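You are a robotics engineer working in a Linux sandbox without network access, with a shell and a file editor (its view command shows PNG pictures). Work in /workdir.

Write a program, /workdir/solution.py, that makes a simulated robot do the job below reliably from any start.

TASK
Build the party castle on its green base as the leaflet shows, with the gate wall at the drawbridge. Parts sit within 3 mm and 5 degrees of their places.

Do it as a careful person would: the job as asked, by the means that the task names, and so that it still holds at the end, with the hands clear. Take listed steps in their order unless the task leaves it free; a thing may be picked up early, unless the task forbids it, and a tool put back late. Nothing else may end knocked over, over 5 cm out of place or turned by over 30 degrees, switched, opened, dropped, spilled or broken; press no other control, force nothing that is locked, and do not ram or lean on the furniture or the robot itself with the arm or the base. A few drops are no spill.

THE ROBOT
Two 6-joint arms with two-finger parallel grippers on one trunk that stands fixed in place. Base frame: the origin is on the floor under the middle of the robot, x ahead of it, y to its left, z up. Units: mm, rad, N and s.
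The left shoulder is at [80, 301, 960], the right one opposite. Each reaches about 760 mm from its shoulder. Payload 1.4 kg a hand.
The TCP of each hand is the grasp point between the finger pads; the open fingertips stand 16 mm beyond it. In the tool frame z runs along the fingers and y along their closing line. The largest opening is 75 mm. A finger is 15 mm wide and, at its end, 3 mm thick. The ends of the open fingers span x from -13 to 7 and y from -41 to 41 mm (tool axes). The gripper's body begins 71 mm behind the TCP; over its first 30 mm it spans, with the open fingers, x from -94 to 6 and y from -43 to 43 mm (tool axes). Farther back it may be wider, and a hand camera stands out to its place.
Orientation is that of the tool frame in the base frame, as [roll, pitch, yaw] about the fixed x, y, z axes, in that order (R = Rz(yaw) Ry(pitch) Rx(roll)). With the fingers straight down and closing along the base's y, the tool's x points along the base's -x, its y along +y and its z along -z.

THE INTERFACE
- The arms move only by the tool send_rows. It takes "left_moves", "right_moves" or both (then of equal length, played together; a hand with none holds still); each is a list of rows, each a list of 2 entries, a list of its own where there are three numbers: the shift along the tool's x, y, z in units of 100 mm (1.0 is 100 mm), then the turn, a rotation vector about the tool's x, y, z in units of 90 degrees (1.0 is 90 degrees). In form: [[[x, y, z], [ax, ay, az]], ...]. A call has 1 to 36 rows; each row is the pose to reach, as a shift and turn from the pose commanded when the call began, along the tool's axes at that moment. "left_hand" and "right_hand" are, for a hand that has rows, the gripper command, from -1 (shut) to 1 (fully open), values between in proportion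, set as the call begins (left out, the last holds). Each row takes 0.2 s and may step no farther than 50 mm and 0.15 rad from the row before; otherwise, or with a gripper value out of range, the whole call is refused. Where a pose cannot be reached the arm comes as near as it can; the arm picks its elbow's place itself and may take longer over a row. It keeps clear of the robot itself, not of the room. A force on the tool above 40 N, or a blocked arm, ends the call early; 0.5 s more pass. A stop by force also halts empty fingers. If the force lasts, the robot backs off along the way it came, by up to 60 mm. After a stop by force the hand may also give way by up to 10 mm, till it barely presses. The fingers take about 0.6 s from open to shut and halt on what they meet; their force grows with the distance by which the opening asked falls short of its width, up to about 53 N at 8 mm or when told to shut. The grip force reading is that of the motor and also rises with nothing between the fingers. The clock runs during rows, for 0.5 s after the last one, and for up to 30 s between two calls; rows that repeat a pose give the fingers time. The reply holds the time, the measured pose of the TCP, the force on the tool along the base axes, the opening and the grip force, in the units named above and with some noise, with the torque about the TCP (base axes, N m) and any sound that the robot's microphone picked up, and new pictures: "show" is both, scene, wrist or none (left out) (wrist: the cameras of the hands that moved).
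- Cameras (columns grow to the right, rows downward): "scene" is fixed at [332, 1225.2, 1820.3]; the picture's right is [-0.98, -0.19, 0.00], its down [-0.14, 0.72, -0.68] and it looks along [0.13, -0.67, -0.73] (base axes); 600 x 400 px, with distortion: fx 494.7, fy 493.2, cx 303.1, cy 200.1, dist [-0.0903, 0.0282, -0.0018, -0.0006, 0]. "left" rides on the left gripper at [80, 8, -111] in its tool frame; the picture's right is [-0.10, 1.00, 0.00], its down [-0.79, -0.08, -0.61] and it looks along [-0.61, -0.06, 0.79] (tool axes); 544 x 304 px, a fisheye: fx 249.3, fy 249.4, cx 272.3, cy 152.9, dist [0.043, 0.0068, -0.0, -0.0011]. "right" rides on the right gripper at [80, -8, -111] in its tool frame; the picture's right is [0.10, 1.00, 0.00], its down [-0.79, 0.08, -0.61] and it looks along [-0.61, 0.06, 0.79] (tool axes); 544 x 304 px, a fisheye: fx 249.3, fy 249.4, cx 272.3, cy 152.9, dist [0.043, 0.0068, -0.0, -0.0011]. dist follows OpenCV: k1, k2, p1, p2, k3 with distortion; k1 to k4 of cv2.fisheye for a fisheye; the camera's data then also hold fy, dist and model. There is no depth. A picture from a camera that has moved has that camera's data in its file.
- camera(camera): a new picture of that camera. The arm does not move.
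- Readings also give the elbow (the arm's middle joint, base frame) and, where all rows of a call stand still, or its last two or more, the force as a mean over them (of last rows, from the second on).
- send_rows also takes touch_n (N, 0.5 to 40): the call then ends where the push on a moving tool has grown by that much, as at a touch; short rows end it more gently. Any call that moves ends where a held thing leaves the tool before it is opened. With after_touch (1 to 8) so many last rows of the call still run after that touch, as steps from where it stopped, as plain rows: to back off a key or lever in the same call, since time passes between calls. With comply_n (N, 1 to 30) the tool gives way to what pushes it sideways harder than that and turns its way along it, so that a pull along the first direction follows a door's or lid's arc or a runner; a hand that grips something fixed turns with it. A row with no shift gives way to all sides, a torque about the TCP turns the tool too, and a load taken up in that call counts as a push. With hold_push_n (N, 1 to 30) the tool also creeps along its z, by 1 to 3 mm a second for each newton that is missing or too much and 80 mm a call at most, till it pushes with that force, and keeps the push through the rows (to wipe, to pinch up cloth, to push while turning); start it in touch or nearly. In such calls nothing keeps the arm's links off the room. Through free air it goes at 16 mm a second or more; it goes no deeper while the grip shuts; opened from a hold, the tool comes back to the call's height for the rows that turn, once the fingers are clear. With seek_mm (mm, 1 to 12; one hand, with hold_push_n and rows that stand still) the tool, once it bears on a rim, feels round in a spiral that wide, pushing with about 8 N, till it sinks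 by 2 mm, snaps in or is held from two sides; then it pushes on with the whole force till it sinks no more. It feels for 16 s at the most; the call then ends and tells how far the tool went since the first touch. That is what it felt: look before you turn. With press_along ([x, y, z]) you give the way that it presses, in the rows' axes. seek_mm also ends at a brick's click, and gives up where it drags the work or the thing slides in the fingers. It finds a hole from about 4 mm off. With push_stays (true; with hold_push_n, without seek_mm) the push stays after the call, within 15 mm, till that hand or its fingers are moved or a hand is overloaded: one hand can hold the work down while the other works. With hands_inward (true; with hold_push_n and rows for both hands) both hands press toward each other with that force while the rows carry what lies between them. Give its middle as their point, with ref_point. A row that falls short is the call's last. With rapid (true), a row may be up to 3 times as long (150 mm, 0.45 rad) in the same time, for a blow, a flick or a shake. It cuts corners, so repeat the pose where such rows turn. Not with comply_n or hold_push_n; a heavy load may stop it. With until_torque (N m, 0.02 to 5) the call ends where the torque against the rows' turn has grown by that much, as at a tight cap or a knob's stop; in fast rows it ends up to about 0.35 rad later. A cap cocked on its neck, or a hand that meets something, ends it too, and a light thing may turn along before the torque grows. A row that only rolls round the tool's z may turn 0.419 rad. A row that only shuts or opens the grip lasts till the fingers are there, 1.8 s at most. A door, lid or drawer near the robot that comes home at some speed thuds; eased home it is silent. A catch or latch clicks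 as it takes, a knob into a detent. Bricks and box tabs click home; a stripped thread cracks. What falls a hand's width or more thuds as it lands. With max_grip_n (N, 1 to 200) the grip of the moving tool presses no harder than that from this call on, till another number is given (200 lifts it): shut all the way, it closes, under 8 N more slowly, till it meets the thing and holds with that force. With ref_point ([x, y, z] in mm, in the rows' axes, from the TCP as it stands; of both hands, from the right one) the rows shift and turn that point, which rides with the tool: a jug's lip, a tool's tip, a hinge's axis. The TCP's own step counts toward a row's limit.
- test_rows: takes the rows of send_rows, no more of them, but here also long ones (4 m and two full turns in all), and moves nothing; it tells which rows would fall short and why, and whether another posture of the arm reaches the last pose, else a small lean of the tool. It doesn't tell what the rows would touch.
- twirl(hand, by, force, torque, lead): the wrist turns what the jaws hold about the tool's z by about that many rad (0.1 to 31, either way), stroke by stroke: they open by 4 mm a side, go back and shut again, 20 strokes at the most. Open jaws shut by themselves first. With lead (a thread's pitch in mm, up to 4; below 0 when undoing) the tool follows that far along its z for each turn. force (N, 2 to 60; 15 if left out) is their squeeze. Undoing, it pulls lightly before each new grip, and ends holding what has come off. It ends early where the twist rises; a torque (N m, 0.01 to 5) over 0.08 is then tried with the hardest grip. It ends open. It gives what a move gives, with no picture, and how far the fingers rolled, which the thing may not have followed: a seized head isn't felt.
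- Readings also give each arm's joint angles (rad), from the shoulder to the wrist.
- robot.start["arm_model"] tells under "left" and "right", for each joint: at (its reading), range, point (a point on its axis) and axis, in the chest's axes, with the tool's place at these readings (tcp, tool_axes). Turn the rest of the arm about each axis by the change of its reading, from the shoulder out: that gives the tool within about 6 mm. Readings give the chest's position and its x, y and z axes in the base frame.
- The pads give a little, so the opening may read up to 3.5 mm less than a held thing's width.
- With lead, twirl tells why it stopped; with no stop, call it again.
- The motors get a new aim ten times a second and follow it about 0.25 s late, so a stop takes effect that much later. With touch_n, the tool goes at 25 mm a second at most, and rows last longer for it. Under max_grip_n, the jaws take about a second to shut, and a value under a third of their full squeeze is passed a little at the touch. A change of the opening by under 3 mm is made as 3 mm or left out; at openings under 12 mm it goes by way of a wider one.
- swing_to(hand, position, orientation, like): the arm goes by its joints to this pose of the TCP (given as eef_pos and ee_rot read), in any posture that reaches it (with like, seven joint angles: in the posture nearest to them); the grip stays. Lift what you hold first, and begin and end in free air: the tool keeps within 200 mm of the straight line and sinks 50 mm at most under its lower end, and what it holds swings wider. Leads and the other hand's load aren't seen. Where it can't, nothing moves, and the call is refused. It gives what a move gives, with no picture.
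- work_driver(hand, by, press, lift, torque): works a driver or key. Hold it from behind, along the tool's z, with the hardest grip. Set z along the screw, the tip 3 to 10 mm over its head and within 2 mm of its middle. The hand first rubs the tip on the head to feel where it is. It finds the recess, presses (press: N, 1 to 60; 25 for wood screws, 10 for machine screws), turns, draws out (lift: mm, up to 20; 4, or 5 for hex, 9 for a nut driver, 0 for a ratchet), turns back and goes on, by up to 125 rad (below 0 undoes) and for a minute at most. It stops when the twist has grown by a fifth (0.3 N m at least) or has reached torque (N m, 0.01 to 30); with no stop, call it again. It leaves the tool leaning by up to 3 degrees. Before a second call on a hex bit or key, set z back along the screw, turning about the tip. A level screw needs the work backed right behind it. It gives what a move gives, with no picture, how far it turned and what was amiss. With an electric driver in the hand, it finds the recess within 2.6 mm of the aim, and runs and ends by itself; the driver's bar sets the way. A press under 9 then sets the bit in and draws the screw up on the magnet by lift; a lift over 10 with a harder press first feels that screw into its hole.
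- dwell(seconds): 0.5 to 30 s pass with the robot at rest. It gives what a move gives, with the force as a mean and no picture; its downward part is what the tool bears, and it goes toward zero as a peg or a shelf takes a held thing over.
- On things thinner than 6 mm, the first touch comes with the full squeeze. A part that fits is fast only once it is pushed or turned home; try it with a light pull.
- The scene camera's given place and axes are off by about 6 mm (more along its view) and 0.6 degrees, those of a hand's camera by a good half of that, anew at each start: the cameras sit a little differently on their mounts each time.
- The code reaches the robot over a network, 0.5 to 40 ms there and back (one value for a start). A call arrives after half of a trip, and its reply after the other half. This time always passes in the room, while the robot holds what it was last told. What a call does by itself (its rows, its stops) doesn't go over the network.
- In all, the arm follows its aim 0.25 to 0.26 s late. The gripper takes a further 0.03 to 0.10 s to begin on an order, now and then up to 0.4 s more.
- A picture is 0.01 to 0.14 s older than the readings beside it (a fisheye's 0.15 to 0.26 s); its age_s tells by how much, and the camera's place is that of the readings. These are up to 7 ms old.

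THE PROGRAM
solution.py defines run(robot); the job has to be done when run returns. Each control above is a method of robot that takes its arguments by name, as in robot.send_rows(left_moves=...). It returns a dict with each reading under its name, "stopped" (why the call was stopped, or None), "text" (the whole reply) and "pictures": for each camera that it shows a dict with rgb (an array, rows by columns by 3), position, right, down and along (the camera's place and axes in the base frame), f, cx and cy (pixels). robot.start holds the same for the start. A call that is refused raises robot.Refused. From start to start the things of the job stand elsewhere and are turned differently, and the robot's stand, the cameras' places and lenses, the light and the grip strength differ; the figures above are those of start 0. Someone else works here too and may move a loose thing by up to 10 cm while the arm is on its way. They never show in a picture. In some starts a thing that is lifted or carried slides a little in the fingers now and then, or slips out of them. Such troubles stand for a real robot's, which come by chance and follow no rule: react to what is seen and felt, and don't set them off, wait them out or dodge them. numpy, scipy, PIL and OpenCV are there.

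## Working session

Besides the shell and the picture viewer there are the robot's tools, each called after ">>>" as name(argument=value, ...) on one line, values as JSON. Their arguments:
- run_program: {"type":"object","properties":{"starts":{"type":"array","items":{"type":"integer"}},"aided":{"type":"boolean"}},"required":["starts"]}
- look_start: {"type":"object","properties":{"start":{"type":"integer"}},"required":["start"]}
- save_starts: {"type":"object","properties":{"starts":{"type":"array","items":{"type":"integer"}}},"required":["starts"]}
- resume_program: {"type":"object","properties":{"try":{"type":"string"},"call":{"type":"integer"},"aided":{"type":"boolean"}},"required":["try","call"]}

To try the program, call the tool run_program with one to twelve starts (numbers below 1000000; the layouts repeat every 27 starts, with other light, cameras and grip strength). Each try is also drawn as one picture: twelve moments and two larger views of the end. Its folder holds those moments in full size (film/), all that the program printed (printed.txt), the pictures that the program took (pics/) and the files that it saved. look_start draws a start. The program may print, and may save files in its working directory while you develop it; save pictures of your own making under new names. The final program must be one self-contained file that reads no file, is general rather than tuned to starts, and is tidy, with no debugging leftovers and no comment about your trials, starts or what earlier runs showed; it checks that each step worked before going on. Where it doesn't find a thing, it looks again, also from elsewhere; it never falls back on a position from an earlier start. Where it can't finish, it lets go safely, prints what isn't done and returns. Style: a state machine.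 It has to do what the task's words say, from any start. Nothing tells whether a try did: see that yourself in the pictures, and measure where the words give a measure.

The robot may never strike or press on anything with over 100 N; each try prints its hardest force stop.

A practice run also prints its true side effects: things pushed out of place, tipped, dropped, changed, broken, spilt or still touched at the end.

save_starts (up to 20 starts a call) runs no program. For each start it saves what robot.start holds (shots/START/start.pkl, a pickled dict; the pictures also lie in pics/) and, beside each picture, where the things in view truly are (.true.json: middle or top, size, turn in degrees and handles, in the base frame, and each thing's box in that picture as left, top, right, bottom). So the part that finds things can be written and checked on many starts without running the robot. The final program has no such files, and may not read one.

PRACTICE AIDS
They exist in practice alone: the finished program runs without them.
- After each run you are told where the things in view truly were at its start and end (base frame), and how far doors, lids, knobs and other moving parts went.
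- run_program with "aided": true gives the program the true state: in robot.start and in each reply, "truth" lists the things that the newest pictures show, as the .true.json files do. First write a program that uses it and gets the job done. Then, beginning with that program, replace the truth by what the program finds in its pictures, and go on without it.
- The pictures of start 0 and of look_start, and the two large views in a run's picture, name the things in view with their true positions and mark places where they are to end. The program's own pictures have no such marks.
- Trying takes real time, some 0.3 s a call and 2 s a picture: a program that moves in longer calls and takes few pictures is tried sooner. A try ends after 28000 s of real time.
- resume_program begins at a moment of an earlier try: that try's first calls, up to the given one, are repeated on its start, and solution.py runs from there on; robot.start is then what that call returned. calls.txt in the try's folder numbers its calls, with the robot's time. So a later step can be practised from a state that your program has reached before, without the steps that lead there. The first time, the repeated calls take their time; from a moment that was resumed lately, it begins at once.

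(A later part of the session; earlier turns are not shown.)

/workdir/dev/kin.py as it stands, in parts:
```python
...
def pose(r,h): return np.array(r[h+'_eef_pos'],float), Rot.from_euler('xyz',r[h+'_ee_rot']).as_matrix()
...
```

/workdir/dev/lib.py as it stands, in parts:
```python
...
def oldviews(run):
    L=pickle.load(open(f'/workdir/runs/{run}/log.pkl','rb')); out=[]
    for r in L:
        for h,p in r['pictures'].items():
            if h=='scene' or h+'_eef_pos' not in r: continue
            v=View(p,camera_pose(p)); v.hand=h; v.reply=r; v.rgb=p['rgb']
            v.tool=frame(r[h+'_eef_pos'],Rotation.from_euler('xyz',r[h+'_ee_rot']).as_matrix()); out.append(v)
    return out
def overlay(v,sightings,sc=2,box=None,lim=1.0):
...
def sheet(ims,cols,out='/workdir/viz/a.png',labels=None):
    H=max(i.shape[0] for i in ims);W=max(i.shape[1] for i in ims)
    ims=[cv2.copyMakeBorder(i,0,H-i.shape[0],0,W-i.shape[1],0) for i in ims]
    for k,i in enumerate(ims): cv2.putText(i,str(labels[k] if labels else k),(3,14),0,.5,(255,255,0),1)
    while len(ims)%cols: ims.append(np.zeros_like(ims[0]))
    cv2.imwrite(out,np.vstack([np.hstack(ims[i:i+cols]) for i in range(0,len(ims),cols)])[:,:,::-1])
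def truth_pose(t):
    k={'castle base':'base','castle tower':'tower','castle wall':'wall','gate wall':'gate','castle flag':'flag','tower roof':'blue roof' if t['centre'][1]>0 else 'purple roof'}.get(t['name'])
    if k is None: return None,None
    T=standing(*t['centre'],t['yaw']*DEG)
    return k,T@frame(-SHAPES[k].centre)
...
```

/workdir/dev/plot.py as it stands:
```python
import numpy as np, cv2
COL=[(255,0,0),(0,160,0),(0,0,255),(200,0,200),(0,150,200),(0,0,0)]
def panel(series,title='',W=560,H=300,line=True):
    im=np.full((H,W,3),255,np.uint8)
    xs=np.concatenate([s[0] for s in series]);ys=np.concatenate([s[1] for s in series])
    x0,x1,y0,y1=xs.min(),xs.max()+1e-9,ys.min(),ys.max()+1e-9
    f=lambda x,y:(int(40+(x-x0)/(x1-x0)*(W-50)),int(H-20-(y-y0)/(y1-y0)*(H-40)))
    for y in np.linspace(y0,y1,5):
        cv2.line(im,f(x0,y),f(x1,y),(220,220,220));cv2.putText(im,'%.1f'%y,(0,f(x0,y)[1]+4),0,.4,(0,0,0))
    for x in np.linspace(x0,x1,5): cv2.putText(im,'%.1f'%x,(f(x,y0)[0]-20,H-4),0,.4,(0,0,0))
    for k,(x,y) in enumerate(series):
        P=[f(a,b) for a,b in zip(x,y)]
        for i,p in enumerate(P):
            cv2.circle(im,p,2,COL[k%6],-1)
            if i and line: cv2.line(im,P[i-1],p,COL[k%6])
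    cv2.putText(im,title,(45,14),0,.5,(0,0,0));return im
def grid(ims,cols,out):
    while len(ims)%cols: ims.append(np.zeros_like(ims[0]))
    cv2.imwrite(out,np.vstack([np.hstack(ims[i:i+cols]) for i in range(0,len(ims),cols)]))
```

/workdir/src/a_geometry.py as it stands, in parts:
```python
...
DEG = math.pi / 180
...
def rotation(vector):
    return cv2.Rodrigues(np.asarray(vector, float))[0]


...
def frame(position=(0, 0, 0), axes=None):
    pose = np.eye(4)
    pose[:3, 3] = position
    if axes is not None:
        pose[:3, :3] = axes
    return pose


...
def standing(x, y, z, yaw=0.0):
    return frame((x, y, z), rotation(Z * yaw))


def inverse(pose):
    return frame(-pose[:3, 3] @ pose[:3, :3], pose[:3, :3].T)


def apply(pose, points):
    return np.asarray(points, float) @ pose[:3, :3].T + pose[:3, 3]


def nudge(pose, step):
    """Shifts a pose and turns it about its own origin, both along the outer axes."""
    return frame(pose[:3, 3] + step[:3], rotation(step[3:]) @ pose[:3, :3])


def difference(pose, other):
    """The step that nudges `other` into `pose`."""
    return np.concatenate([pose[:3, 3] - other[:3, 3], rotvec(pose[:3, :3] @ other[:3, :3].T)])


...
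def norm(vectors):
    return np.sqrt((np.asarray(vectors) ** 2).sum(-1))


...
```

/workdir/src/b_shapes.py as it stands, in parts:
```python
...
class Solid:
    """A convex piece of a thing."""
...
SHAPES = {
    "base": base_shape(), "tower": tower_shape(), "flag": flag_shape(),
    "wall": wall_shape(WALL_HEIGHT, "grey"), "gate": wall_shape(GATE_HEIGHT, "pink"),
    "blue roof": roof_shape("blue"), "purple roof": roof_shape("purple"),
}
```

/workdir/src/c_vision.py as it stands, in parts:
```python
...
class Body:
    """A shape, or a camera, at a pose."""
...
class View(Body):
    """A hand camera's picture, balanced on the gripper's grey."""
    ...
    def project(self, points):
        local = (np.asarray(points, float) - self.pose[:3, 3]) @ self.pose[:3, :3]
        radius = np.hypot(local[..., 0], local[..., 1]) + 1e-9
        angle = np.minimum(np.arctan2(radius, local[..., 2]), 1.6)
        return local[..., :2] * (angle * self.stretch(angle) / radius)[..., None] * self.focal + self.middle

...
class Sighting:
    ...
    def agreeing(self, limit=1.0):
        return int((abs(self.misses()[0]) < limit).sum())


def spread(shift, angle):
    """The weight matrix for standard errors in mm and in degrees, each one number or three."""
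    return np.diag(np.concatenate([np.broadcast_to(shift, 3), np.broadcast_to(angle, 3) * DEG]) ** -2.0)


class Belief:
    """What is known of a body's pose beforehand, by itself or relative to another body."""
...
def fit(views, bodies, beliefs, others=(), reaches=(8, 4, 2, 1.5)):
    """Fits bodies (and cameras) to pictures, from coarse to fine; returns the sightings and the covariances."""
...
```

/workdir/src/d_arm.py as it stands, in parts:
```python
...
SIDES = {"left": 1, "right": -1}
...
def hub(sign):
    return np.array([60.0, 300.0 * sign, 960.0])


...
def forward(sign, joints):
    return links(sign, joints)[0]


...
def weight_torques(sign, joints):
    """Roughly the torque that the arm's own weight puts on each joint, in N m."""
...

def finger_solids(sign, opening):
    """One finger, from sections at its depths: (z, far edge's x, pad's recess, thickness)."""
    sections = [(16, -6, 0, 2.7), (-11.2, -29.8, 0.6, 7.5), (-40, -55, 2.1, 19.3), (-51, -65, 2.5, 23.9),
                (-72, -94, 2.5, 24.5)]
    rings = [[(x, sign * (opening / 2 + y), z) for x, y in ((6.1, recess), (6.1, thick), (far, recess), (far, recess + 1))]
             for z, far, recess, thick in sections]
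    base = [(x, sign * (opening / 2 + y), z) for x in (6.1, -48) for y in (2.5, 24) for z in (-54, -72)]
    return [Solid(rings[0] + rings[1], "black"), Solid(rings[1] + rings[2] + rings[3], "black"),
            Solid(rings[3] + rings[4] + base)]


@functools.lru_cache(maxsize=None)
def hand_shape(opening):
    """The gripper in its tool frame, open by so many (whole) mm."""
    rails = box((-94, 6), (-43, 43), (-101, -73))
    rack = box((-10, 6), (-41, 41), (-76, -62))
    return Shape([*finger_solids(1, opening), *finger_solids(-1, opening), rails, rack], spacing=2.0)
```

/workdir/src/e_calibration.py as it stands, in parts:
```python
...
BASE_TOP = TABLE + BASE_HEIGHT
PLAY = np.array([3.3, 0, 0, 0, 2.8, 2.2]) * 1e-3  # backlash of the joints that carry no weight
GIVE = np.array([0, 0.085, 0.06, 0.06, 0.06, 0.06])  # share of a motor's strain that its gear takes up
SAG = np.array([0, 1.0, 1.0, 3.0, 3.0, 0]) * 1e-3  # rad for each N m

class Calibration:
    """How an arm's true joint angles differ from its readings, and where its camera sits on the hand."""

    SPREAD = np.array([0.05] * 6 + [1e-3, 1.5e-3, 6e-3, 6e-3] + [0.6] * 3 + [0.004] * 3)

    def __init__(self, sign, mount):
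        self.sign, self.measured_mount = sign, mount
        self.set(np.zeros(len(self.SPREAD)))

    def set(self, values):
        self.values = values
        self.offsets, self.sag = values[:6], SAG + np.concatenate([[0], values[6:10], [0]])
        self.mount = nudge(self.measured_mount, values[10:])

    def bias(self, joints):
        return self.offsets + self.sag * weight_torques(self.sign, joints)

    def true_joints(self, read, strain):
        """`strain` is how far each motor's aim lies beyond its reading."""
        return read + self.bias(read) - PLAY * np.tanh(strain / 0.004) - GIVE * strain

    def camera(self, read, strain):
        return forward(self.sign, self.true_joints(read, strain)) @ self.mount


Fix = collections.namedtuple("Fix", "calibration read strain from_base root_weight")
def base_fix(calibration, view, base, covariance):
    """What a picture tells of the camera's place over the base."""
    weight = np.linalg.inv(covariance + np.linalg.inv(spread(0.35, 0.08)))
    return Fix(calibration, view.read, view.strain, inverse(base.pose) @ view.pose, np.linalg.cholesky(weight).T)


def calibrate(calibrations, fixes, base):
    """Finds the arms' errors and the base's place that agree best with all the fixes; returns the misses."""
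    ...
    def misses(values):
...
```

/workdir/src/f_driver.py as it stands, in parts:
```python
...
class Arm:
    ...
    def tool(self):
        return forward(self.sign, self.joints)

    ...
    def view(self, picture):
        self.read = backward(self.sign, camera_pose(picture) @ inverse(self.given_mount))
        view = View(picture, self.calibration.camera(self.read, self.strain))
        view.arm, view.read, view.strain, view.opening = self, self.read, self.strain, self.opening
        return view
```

```bash
cd /workdir/dev; cat >> lib.py <<'E'
def loadrun(run):
    log,notes=pickle.load(open(f'/workdir/runs/{run}/log.pkl','rb'))
    files={c:sorted(glob.glob(f'/workdir/runs/{run}/pics/*_{c}.png'),key=lambda f:int(os.path.basename(f).split('_')[0])) for c in('left','right','scene')}
    for name,kw,r in log:
        for c,p in r.get('pictures',{}).items(): p['file']=files[c].pop(0) if files[c] else None
    return log,notes
def withrgb(p): return dict(p,rgb=cv2.imread(p['file'])[:,:,::-1].copy())
E
cat > t5.py <<'E'
from lib import *
out={}
for run in ['010_start0','010_start3','010_start7','010_start35']:
    log,notes=loadrun(run);pics=[list(r['pictures'].values())[0] for n,k,r in log if n=='camera']
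    b=notes[0]['base'];base=Body(standing(*b['centre'][:2],748,b['yaw']*DEG),SHAPES['base'])
    for h,s in SIDES.items():
        N=[(n,p) for n,p in zip(notes,pics) if n['side']==h];g=N[0][0]['mount']
        V=[View(withrgb(p),g) for n,p in N];hand=Body(np.eye(4),hand_shape(75))
        fit(V[:8],[hand],[Belief(V[0],spread(3,.35))]+[Belief(v,spread(.001,.001),np.eye(4),V[0]) for v in V[1:8]],reaches=(12,8,4,2,1.5));mount=V[0].pose
        c=Calibration(s,mount)
        for it in range(2):
            data=[];corr=np.eye(4) if it==0 else corr
            for v,(n,p) in zip(V,N):
                v.read,v.strain=n['read'],n['strain'];v.pose=c.camera(v.read,v.strain)@corr;v.screens=[Body(v.pose@inverse(mount),hand_shape(75))]
                S,C=fit([v],[base],[Belief(v,spread(15,4))],reaches=(25,15,8,4,2,1.5))
                if S[0].agreeing()>150 and S[0].agreeing()>.8*len(S[0].points): data.append(dict(n,pose=v.pose,rw=base_fix(c,v,base,C[v]).root_weight,S=S[0],view=v))
            corr=nudge(np.eye(4),np.median([difference(inverse(c.camera(d['read'],d['strain']))@d['pose'],np.eye(4)) for d in data],0))
        # focal check
        res=[]
        for k in (.99,.995,1,1.005,1.01):
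            e=[]
            for d in data:
                v=d['view'];f0=v.focal;v.focal=f0*k;p0=v.pose;S,C=fit([v],[base],[Belief(v,spread(15,4))],reaches=(2,1.5));e.append(np.mean(np.minimum(S[0].misses()[0]**2,.25)));v.focal=f0;v.pose=p0
            res.append(np.mean(e)**.5)
        print(run,h,len(data),difference(mount,g),np.array(res)*100)
        for d in data: del d['S'],d['view']
        out[run,h]=(mount,data)
pickle.dump(out,open('cal.pkl','wb'))
E
python3 t5.py; cat > t6.py <<'E'
from lib import *
out=pickle.load(open('cal.pkl','rb'))
for (run,h),(mount,W) in out.items():
    s=SIDES[h];rd=np.array([v['read'] for v in W]);st=np.array([v['strain'] for v in W]);tq=weight_torques(s,rd);txt=''
    for name,act in [('off+sag',[0,2]),('+mount',[0,1,2]),('+origin',[0,1,2,4]),('all',[0,1,2,3,4])]:
        def f(x):
            y=x.reshape(5,6)*np.isin(np.arange(5),act)[:,None]
            q=rd+(y[0]+y[2]*tq+y[3]*np.tanh(st/.004))/1000-PLAY*np.tanh(st/.004)-GIVE*st
            T=forward(s,q)@nudge(mount,y[1]*[1,1,1,.001,.001,.001])
            T=frame(hub(s)+y[4,:3],rotation(y[4,3:]/1000))@frame(-hub(s))@T
            f.E=np.array([difference(t,v['pose']) for t,v in zip(T,W)])
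            return np.concatenate([v['rw']@e for v,e in zip(W,f.E)]+[(y/np.array([[50]*6,[5,5,5,50,50,50],[10]*6,[5]*6,[15,15,15,20,20,20]])).ravel()])
        r=least_squares(f,np.zeros(30),loss='soft_l1',f_scale=2);f(r.x);txt+=' %s %.2f'%(name,r.fun[:-30].std())
    print(run,h,txt,(f.E**2).mean(0)**.5*[1,1,1,57,57,57]);print('   ',' | '.join(' '.join('%.1f'%a for a in row) for row in r.x.reshape(5,6)))
E
python3 t6.py
```

```text
010_start0 left 25 [-2.27 -0.98  0.62 -0.    0.    0.01] [22.06 21.25 21.06 21.04 21.3 ]
010_start0 right 26 [-0.97 -3.54 -4.59 -0.01  0.   -0.01] [21.15 20.51 20.2  20.25 20.64]
010_start3 left 26 [-0.89 -3.17  1.13 -0.01  0.01 -0.  ] [22.15 21.28 21.07 21.18 21.55]
010_start3 right 26 [ 0.65 -5.82  1.32 -0.01  0.01 -0.  ] [24.66 24.11 23.73 23.74 23.85]
010_start7 left 26 [-1.93  2.29  2.04 -0.01  0.01  0.  ] [21.33 20.73 20.6  20.7  20.82]
010_start7 right 26 [ 1.13 -0.   -0.89 -0.01  0.01 -0.01] [20.57 20.11 20.   20.14 20.57]
010_start35 left 26 [ 0.97  1.76 -1.32 -0.    0.01  0.01] [20.76 20.09 19.74 19.69 19.94]
010_start35 right 26 [-1.77  2.55  1.13 -0.01  0.   -0.  ] [22.73 22.29 22.07 22.08 22.38]
010_start0 left  off+sag 3.76 +mount 3.66 +origin 1.13 all 1.02 [0.46 0.57 0.47 0.1  0.13 0.08]
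    -8.6 -8.9 11.2 60.6 -36.1 -9.8 | 3.4 1.2 -0.1 -0.2 -12.0 -2.6 | 0.0 1.7 -1.9 12.9 15.4 -0.0 | 0.6 -0.2 -0.3 -1.1 2.2 1.2 | 15.7 0.9 -3.9 2.8 -15.0 1.4
010_start0 right  off+sag 2.94 +mount 2.73 +origin 0.96 all 0.79 [0.49 0.38 0.62 0.07 0.06 0.07]
    -9.4 1.5 5.1 47.8 -38.4 7.0 | 2.1 0.3 -1.5 2.2 -8.8 0.9 | -0.0 1.2 -0.6 5.9 8.1 -0.0 | -0.2 0.1 0.1 -0.6 1.7 1.8 | 12.4 -1.8 -4.3 -0.3 -18.5 -1.5
010_start3 left  off+sag 2.88 +mount 2.78 +origin 1.03 all 0.87 [0.52 0.78 0.42 0.1  0.11 0.1 ]
    5.6 -0.3 3.7 18.1 3.5 22.2 | 2.6 -1.1 -0.4 0.6 -8.8 -7.5 | 0.0 0.9 0.9 11.3 11.3 -0.0 | -0.2 0.3 0.5 0.8 2.1 1.3 | 9.0 3.6 -0.6 1.9 -13.6 -0.9
010_start3 right  off+sag 2.70 +mount 2.24 +origin 0.89 all 0.69 [0.38 0.41 0.42 0.08 0.08 0.06]
    -5.4 -5.1 0.7 20.6 8.9 -28.3 | 1.4 -1.6 -2.6 3.8 -10.0 -8.9 | 0.0 1.1 -0.8 7.6 5.8 0.0 | -0.2 0.6 0.8 0.5 2.1 1.9 | 0.2 7.5 -4.1 -3.5 -11.5 -0.9
010_start7 left  off+sag 3.05 +mount 2.33 +origin 1.34 all 1.18 [0.43 0.66 0.92 0.12 0.11 0.13]
    2.0 -1.4 -9.4 38.0 -0.5 -27.6 | -0.4 1.0 -0.2 1.7 -10.8 14.2 | -0.0 1.4 1.2 10.0 12.5 0.0 | 1.3 0.3 0.4 0.1 2.4 2.0 | 6.7 0.3 -3.5 1.3 -18.4 -0.3
010_start7 right  off+sag 2.74 +mount 1.89 +origin 0.99 all 0.87 [0.59 0.33 0.8  0.11 0.06 0.1 ]
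    -5.4 -1.7 6.2 -19.5 -9.9 -32.3 | -0.4 -1.2 -2.3 2.7 -9.8 -16.4 | -0.0 0.7 -0.7 4.7 9.0 0.0 | -0.2 0.3 0.1 0.7 2.0 1.7 | -6.5 1.7 -1.1 -0.7 -8.6 -0.9
010_start35 left  off+sag 4.32 +mount 4.19 +origin 1.10 all 0.90 [0.62 0.48 0.44 0.09 0.11 0.09]
    13.9 -1.7 5.2 59.4 39.9 -9.1 | 2.1 1.1 -0.3 0.8 -11.0 -2.0 | -0.0 0.9 0.3 12.1 11.9 -0.0 | 0.9 0.4 -0.2 -0.8 2.2 2.2 | 17.0 -3.0 -2.7 1.7 -13.1 -2.2
010_start35 right  off+sag 3.15 +mount 2.98 +origin 1.07 all 0.89 [0.46 0.43 0.84 0.09 0.11 0.07]
    -5.3 -2.5 1.7 42.0 -26.6 -23.6 | 1.9 -1.1 -1.4 5.1 -9.5 -10.1 | 0.0 1.3 0.6 8.0 12.8 -0.0 | -0.2 0.1 0.5 -0.3 2.4 1.6 | 11.0 -0.5 -3.7 2.8 -15.4 -0.9
```

```bash
cd /workdir/dev; cat > t7.py <<'E'
from lib import *
out=pickle.load(open('cal.pkl','rb'));A=[]
for (run,h),(mount,W) in out.items():
    s=SIDES[h];c=Calibration(s,mount)
    E=np.array([d['read']-PLAY*np.tanh(d['strain']/.004)-GIVE*d['strain']+c.bias(d['read'])-d['want'] for d in W])*1000;way=np.array([d['way'] for d in W]);mv=np.array([d['want']-d['frm'] for d in W]);tq=weight_torques(s,np.array([d['read'] for d in W]))
    t=[]
    for j in range(6):
        k=(abs(mv[:,j])>.08)&(abs(way[:,j])>.9);M=np.c_[way[k,j],np.ones(k.sum())];x=np.linalg.lstsq(M,E[k,j],rcond=None)[0];t.append('%5.1f %5.1f (%.1f)'%(*x,(E[k,j]-M@x).std()))
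    print(run[4:],h[0],' |'.join(t));A.append(np.stack([E,way,mv,tq],-1))
A=np.vstack(A)
import plot
plot.grid([plot.panel([(A[A[:,j,1]*k>0,j,3 if j in(1,2,3,4) else 2],A[A[:,j,1]*k>0,j,0]) for k in(1,-1)],'J%d'%(j+1),line=False,W=500) for j in range(6)],3,'../viz/a.png')
E
python3 t7.py
```

```text
start0 l   3.4  -0.6 (5.2) |  3.7  -4.8 (5.8) |  3.8  -1.1 (8.8) |  6.5   0.7 (5.5) | -0.8  -0.9 (3.3) | -1.3   0.8 (3.3)
start0 r   2.0   1.0 (3.9) | -0.1  -3.0 (4.3) |  2.2   0.6 (6.3) |  5.3   0.6 (4.9) |  0.5   0.3 (2.8) | -0.6   0.3 (2.4)
start3 l   2.2   1.2 (4.1) |  7.0  -4.8 (6.0) |  4.7  -2.0 (7.9) |  8.1   1.7 (3.8) | -0.9  -1.2 (2.5) | -0.2   1.1 (3.2)
start3 r   2.8  -0.3 (3.5) |  2.8  -4.2 (4.8) |  2.6   1.3 (4.5) |  3.0  -0.4 (3.8) | -1.3  -0.9 (3.2) | -0.1  -1.4 (1.7)
start7 l   4.1   1.3 (4.1) |  3.2  -0.3 (5.5) |  4.2  -2.8 (7.7) |  6.1   1.3 (3.1) | -0.7   0.1 (2.7) |  3.0   1.4 (4.3)
start7 r   2.6  -0.2 (3.2) |  1.4  -1.5 (5.8) |  2.4  -2.7 (4.1) |  6.6   1.0 (3.8) |  2.5   0.2 (3.7) |  1.4  -0.3 (2.4)
start35 l   2.6   0.4 (4.4) |  3.7  -6.9 (5.3) |  0.9   3.5 (4.8) |  4.6  -2.1 (3.7) |  1.8   1.2 (2.1) | -0.2   0.1 (3.4)
start35 r   0.8   0.4 (2.4) |  3.7  -6.5 (5.2) |  1.5   2.1 (4.9) |  4.8   0.1 (4.8) | -1.1   0.9 (3.8) | -0.6  -0.0 (2.2)
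```

View /workdir/viz/a.png

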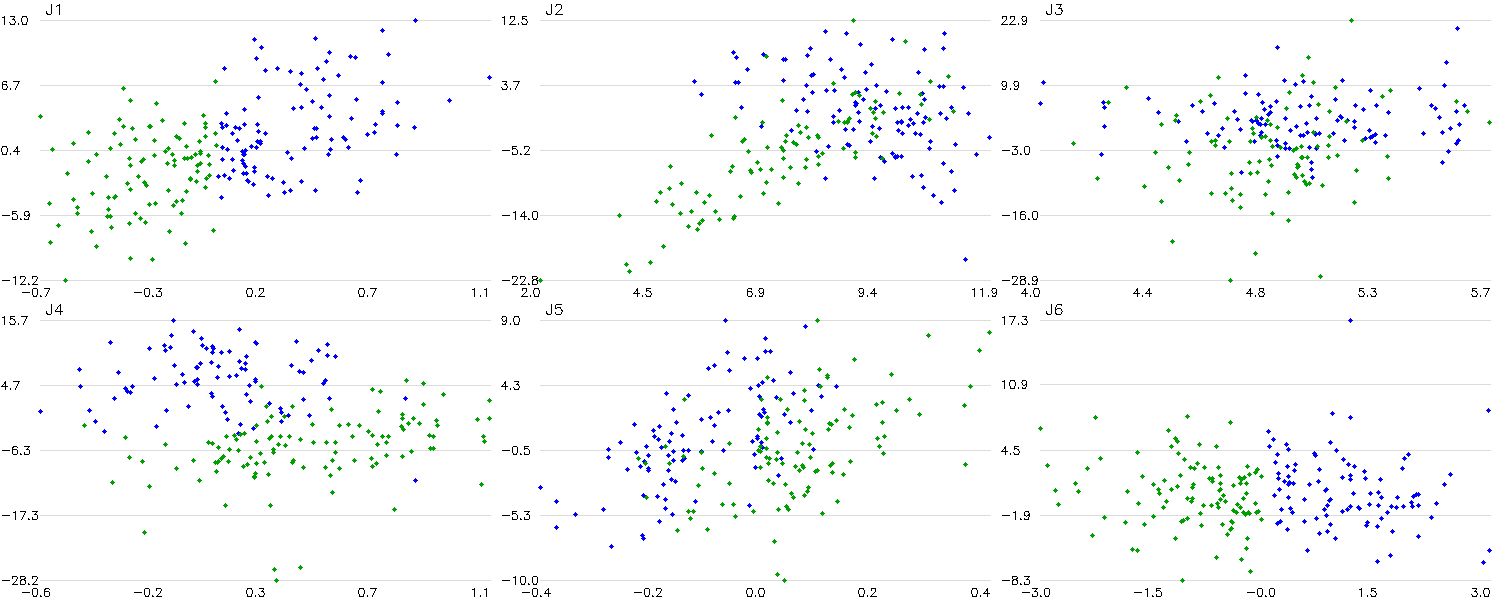

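```bash
cd /workdir; python3 - <<'E'
import re
s=open('src/e_calibration.py').read()
s=s.replace('[3.3, 0, 0, 0, 2.8, 2.2]','[3.4, 0.2, 0.3, 0, 4.9, 3.8]').replace('[0, 1.0, 1.0, 3.0, 3.0, 0]','[0, 1.15, 0, 9.0, 11.0, 0]')
a=s.index('    SPREAD = ');b=s.index('    def bias')
s=s[:a]+'''    # How large each error is likely to be: joint offsets, sag, the camera's mount, the arm's mount.
    SPREAD = np.array([0.012, 0.012, 0.012, 0.05, 0.04, 0.04] + [5e-4, 1e-3, 4e-3, 4e-3]
                      + [0.6] * 3 + [0.004] * 3 + [12, 5, 4] + [0.004, 0.015, 0.003])

    def __init__(self, sign, mount):
        self.sign, self.measured_mount = sign, mount
        self.set(np.zeros(len(self.SPREAD)))

    def set(self, values):
        self.values = values
        self.offsets, self.sag = values[:6], SAG + np.concatenate([[0], values[6:10], [0]])
        self.mount = nudge(self.measured_mount, values[10:16])
        self.root = nudge(frame(hub(self.sign)), values[16:]) @ frame(-hub(self.sign))

    def forward(self, joints):
        return self.root @ forward(self.sign, joints)

    def backward(self, tool):
        return backward(self.sign, inverse(self.root) @ tool)

'''+s[b:]
s=s.replace('return forward(self.sign, self.true_joints(read, strain)) @ self.mount','return self.forward(self.true_joints(read, strain)) @ self.mount')
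open('src/e_calibration.py','w').write(s)
s=open('src/f_driver.py').read()
s=s.replace('        return forward(self.sign, self.joints)','        return self.calibration.forward(self.joints)')
open('src/f_driver.py','w').write(s)
s=open('src/d_arm.py').read()
a=s.index('def finger_solids');b=s.index('@functools')
s=s[:a]+'''def finger_solids(sign, opening):
    """One finger, from sections at its depths: (z, far edge's x, pad's recess, thickness)."""
    sections = [(16, -5.8, -0.2, 2.75), (-11.2, -29.7, 0.93, 7.5), (-30, -46.3, 1.7, 15.25), (-51, -65, 2.5, 23.9),
                (-72, -94, 2.5, 24.5)]
    rings = [[(x, sign * (opening / 2 + y), z) for x, y in ((6.15, recess), (6.15, thick), (far, recess), (far, recess + 1))]
             for z, far, recess, thick in sections]
    heel = [(x, sign * (opening / 2 + y), z) for x in (6.15, -48) for y in (2.5, 24) for z in (-54, -72)]
    return [Solid(rings[0] + rings[1], "black"), Solid(rings[1] + rings[2], "black"),
            Solid(rings[2] + rings[3]), Solid(rings[3] + rings[4] + heel)]


'''+s[b:]
open('src/d_arm.py','w').write(s)
E
cd dev; python3 t5.py | cut -c1-70; python3 t6.py | grep '|'
```

```text
010_start0 left 25 [-1.93 -1.36  0.07 -0.    0.    0.01] [22.04 21.25 
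010_start0 right 26 [-0.87 -2.79 -4.97 -0.01  0.   -0.  ] [21.15 20.53
010_start3 left 26 [-0.56 -2.82  0.89 -0.    0.   -0.  ] [22.13 21.23 
010_start3 right 26 [ 1.25 -4.95  1.08 -0.01  0.01  0.  ] [24.63 24.08
010_start7 left 26 [-1.56  2.2   1.65 -0.01  0.01  0.  ] [21.33 20.84 
010_start7 right 26 [ 1.59  1.06 -1.4  -0.01  0.01 -0.  ] [20.59 20.04
010_start35 left 26 [ 1.46  0.68 -1.69 -0.    0.    0.  ] [20.78 20.04
010_start35 right 26 [-1.53  3.26  0.78 -0.01  0.    0.  ] [22.75 22.2
    -8.5 -9.0 11.0 60.6 -36.1 -11.7 | 3.1 1.4 0.5 2.1 -10.9 -3.0 | -0.0 1.7 -1.8 12.7 15.1 0.0 | 0.7 0.0 -0.1 -1.1 4.3 2.8 | 15.7 1.0 -3.9 2.9 -14.9 1.4
    -9.5 1.2 5.1 47.9 -38.4 3.3 | 2.0 0.0 -1.1 -0.8 -9.5 0.8 | 0.0 1.2 -0.6 5.9 7.9 0.0 | -0.1 0.3 0.4 -0.6 3.8 3.4 | 12.4 -1.8 -4.3 -0.4 -18.4 -1.5
    5.6 -0.3 3.7 18.0 3.5 24.0 | 2.3 -1.2 -0.2 -0.3 -6.9 -7.9 | -0.0 0.9 0.9 11.4 11.1 -0.0 | -0.2 0.5 0.8 0.8 4.2 2.9 | 9.0 3.6 -0.5 2.0 -13.4 -0.9
    -5.4 -5.1 0.5 20.6 8.9 -33.0 | 0.9 -1.9 -2.3 0.3 -6.9 -8.9 | 0.0 1.1 -0.7 7.6 5.8 -0.0 | -0.1 0.8 1.1 0.4 4.2 3.4 | 0.2 7.5 -4.0 -3.6 -11.5 -0.9
    1.9 -1.7 -9.0 38.1 -0.5 -28.2 | -0.8 1.0 0.2 2.5 -9.2 14.0 | 0.0 1.4 1.2 10.1 12.5 -0.0 | 1.4 0.5 0.7 0.1 4.4 3.6 | 6.8 0.3 -3.6 1.3 -18.5 -0.3
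    -5.4 -2.0 6.3 -19.4 -9.9 -38.0 | -0.8 -1.5 -1.8 -1.0 -8.3 -16.6 | 0.0 0.7 -0.7 4.7 8.7 -0.0 | -0.1 0.5 0.4 0.7 4.1 3.2 | -6.5 1.7 -1.2 -0.8 -8.5 -0.9
    13.9 -1.4 5.0 59.1 39.9 -15.0 | 1.7 1.4 0.1 3.8 -9.1 -1.0 | -0.0 0.9 0.4 12.1 11.9 0.0 | 1.0 0.7 0.2 -0.7 4.3 3.8 | 17.0 -3.0 -2.6 1.8 -13.2 -2.2
    -5.3 -2.7 1.8 42.1 -26.6 -27.4 | 1.7 -1.4 -1.1 2.5 -8.8 -10.4 | 0.0 1.3 0.6 8.0 12.7 -0.0 | -0.1 0.3 0.8 -0.3 4.5 3.2 | 10.9 -0.5 -3.7 2.8 -15.3 -0.9
```

```bash
cd /workdir; python3 - <<'E'
s=open('src/e_calibration.py').read()
s=s.replace('[3.4, 0.2, 0.3, 0, 4.9, 3.8]','[3.2, 0, 0, 0, 0.7, 0.6]')
a=s.index('    # How large');b=s.index('    def bias')
s=s[:a]+'''    # How large each error is likely to be: joint offsets, sag, the hand's seat on the arm, the arm's on the trunk.
    SPREAD = np.array([0.012, 0.01, 0.01, 0.05, 0.04, 0.04] + [4e-4, 1e-3, 3e-3, 3e-3]
                      + [1.0, 1.2, 1.2, 0.003, 0.008, 0.008] + [12, 5, 3, 0.003, 0.015, 0.002])

    def __init__(self, sign, mount):
        self.sign, self.mount = sign, mount
        self.set(np.zeros(len(self.SPREAD)))

    def set(self, values):
        self.values = values
        self.offsets, self.sag = values[:6], SAG + np.concatenate([[0], values[6:10], [0]])
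        self.seat = nudge(np.eye(4), values[10:16])
        self.root = nudge(frame(hub(self.sign)), values[16:]) @ frame(-hub(self.sign))

    def forward(self, joints):
        return self.root @ forward(self.sign, joints) @ self.seat

    def backward(self, tool):
        return backward(self.sign, inverse(self.root) @ tool @ inverse(self.seat))

'''+s[b:]
open('src/e_calibration.py','w').write(s)
E
cd dev; cat > t8.py <<'E'
from lib import *
T={}
for c in ['scene','left','right']:
    for t in json.load(open(f'../shots/7/pics/000_{c}.true.json'))['things']: T[t['name'],tuple(t['centre'])]=t
parts=[]
for t in T.values():
    k,P=truth_pose(t)
    if k and k!='base':
        if k=='tower' and t['centre'][1]==602: P=standing(456,600,730,6*DEG)
        b=Body(P,SHAPES[k]);b.kind=k;b.P=P;parts.append(b)
base=Body(standing(489,43,748,-130*DEG),SHAPES['base']);base.kind='base'
# calibrated views from the random calibration run + close-ups
log,notes=loadrun('010_start7');pics=[list(r['pictures'].values())[0] for n,k,r in log if n=='camera'];out=pickle.load(open('cal.pkl','rb'))
cal={h:Calibration(SIDES[h],out['010_start7',h][0]) for h in SIDES}
fixes=[Fix(cal[h],d['read'],d['strain'],inverse(base.pose)@d['pose'],d['rw']) for h in SIDES for d in out['010_start7',h][1]]
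P0=base.pose;m=calibrate(list(cal.values()),fixes,base);print(m.std(),difference(base.pose,P0))
for c in cal.values(): c.root=P0@inverse(base.pose)@c.root
base.pose=P0
V=oldviews('009_start7')
for v in V:
    s=SIDES[v.hand];g=[n for n in notes if n['side']==v.hand][0]['mount'];v.read=backward(s,v.pose@inverse(g));v.strain=np.clip(backward(s,frame(*v.reply['cmd'][v.hand]))-v.read,-.03,.03);v.op=0
for n,p in zip(notes,pics):
    v=View(withrgb(p),None);v.hand=n['side'];v.read=n['read'];v.strain=n['strain'];v.op=75;V.append(v)
for v in V:
    v.pose=v.p0=cal[v.hand].camera(v.read,v.strain);v.screens=[Body(v.pose@inverse(cal[v.hand].mount),hand_shape(v.op))]
B=[Belief(v,spread(1.5,.3)) for v in V]+[Belief(b,spread([2,2,.3 if abs(b.P[2,3]-735)>2 and b.kind!='flag' else 3],[10,10,10] if b.kind=='blue roof' and b.P[0,3]<330 else [3,3,3] if b.kind in('flag','wall','gate') else [.1,.1,3])) for b in parts]
t=time.time();S,C=fit(V,[base]+parts,B,reaches=(6,4,2,1.5));print(time.time()-t)
for b in parts: print(b.kind,b.P[:3,3],difference(b.pose,b.P)*[1,1,1,57,57,57],sum(s.agreeing() for s in S if s.body is b),sum(len(s.points) for s in S if s.body is b))
print(np.array([difference(v.pose,v.p0)*[1,1,1,57,57,57] for v in V[:20]]).std(0))
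def pick(i,kind): return max([s for s in S if s.view is V[i] and s.body.kind.endswith(kind)],key=lambda s:np.ptp(V[i].project(apply(s.body.pose,s.points)),axis=0).prod() if len(s.points) else 0)
sheet([overlay(V[i],[pick(i,k)],sc,520) for i,k,sc in [(0,'tower',3),(3,'tower',3),(5,'tower',3),(4,'flag',5),(7,'flag',5),(12,'roof',4),(14,'roof',3),(15,'wall',3),(16,'gate',3)]],3)
pickle.dump([(s.body.kind,s.points[s.found],s.directions[s.found],s.outward[s.found],s.paints[s.found],s.misses()[0],norm(apply(s.body.pose,s.points[s.found])-s.view.pose[:3,3])) for s in S],open('res.pkl','wb'))
E
python3 t8.py
```

```text
3.1515223501222636 [0.23 0.27 0.   0.   0.   0.01]
7.473310708999634
tower [569. 388. 739.] [ 1.59  1.65  0.12 -0.   -0.02 -0.53] 6401 9882
wall [ 522. -220.  739.] [ 0.42  0.66 -0.28  0.27 -5.66  1.35] 2090 4268
blue roof [590. 589. 730.] [  2.16   4.12  -0.67  -0.01   0.01 -10.25] 1356 1783
flag [387. 279. 738.] [-0.01  1.61  0.94  2.21  0.28 -0.31] 2126 3424
tower [485. 365. 739.] [ 0.81  1.51  0.19 -0.04  0.09 -0.33] 6985 9694
wall [ 399. -209.  739.] [-1.01  0.33  0.36  0.05  0.13 -0.27] 1542 3662
purple roof [ 420. -346.  739.] [-1.44 -0.34  0.12  0.01  0.09  0.75] 1297 1557
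flag [449. 279. 738.] [-0.26  1.63  1.04  2.45  0.69  0.01] 2931 4402
tower [456. 600. 730.] [ 0.24  2.47  0.56 -0.01 -0.    1.25] 3622 6710
wall [ 584. -225.  739.] [ 0.35 -0.72 -0.11  0.03 -6.03  1.3 ] 1891 4063
purple roof [ 530. -389.  739.] [-0.04 -1.97 -0.14  0.11 -0.04  5.65] 1501 1746
flag [511. 279. 738.] [-1.05  1.17  0.63  1.91  1.96  0.27] 3023 4413
tower [678. 523. 730.] [ 3.36  3.1   0.09  0.12 -0.18 -0.67] 4206 7841
gate [ 461. -214.  739.] [-1.07 -0.46  0.39 -0.06 -0.02 -0.29] 3938 5128
blue roof [325. 339. 736.] [  7.52   1.95   0.38   1.84 -15.4  -19.47] 1507 1820
[2.15 1.19 1.16 0.35 0.28 0.3 ]
```

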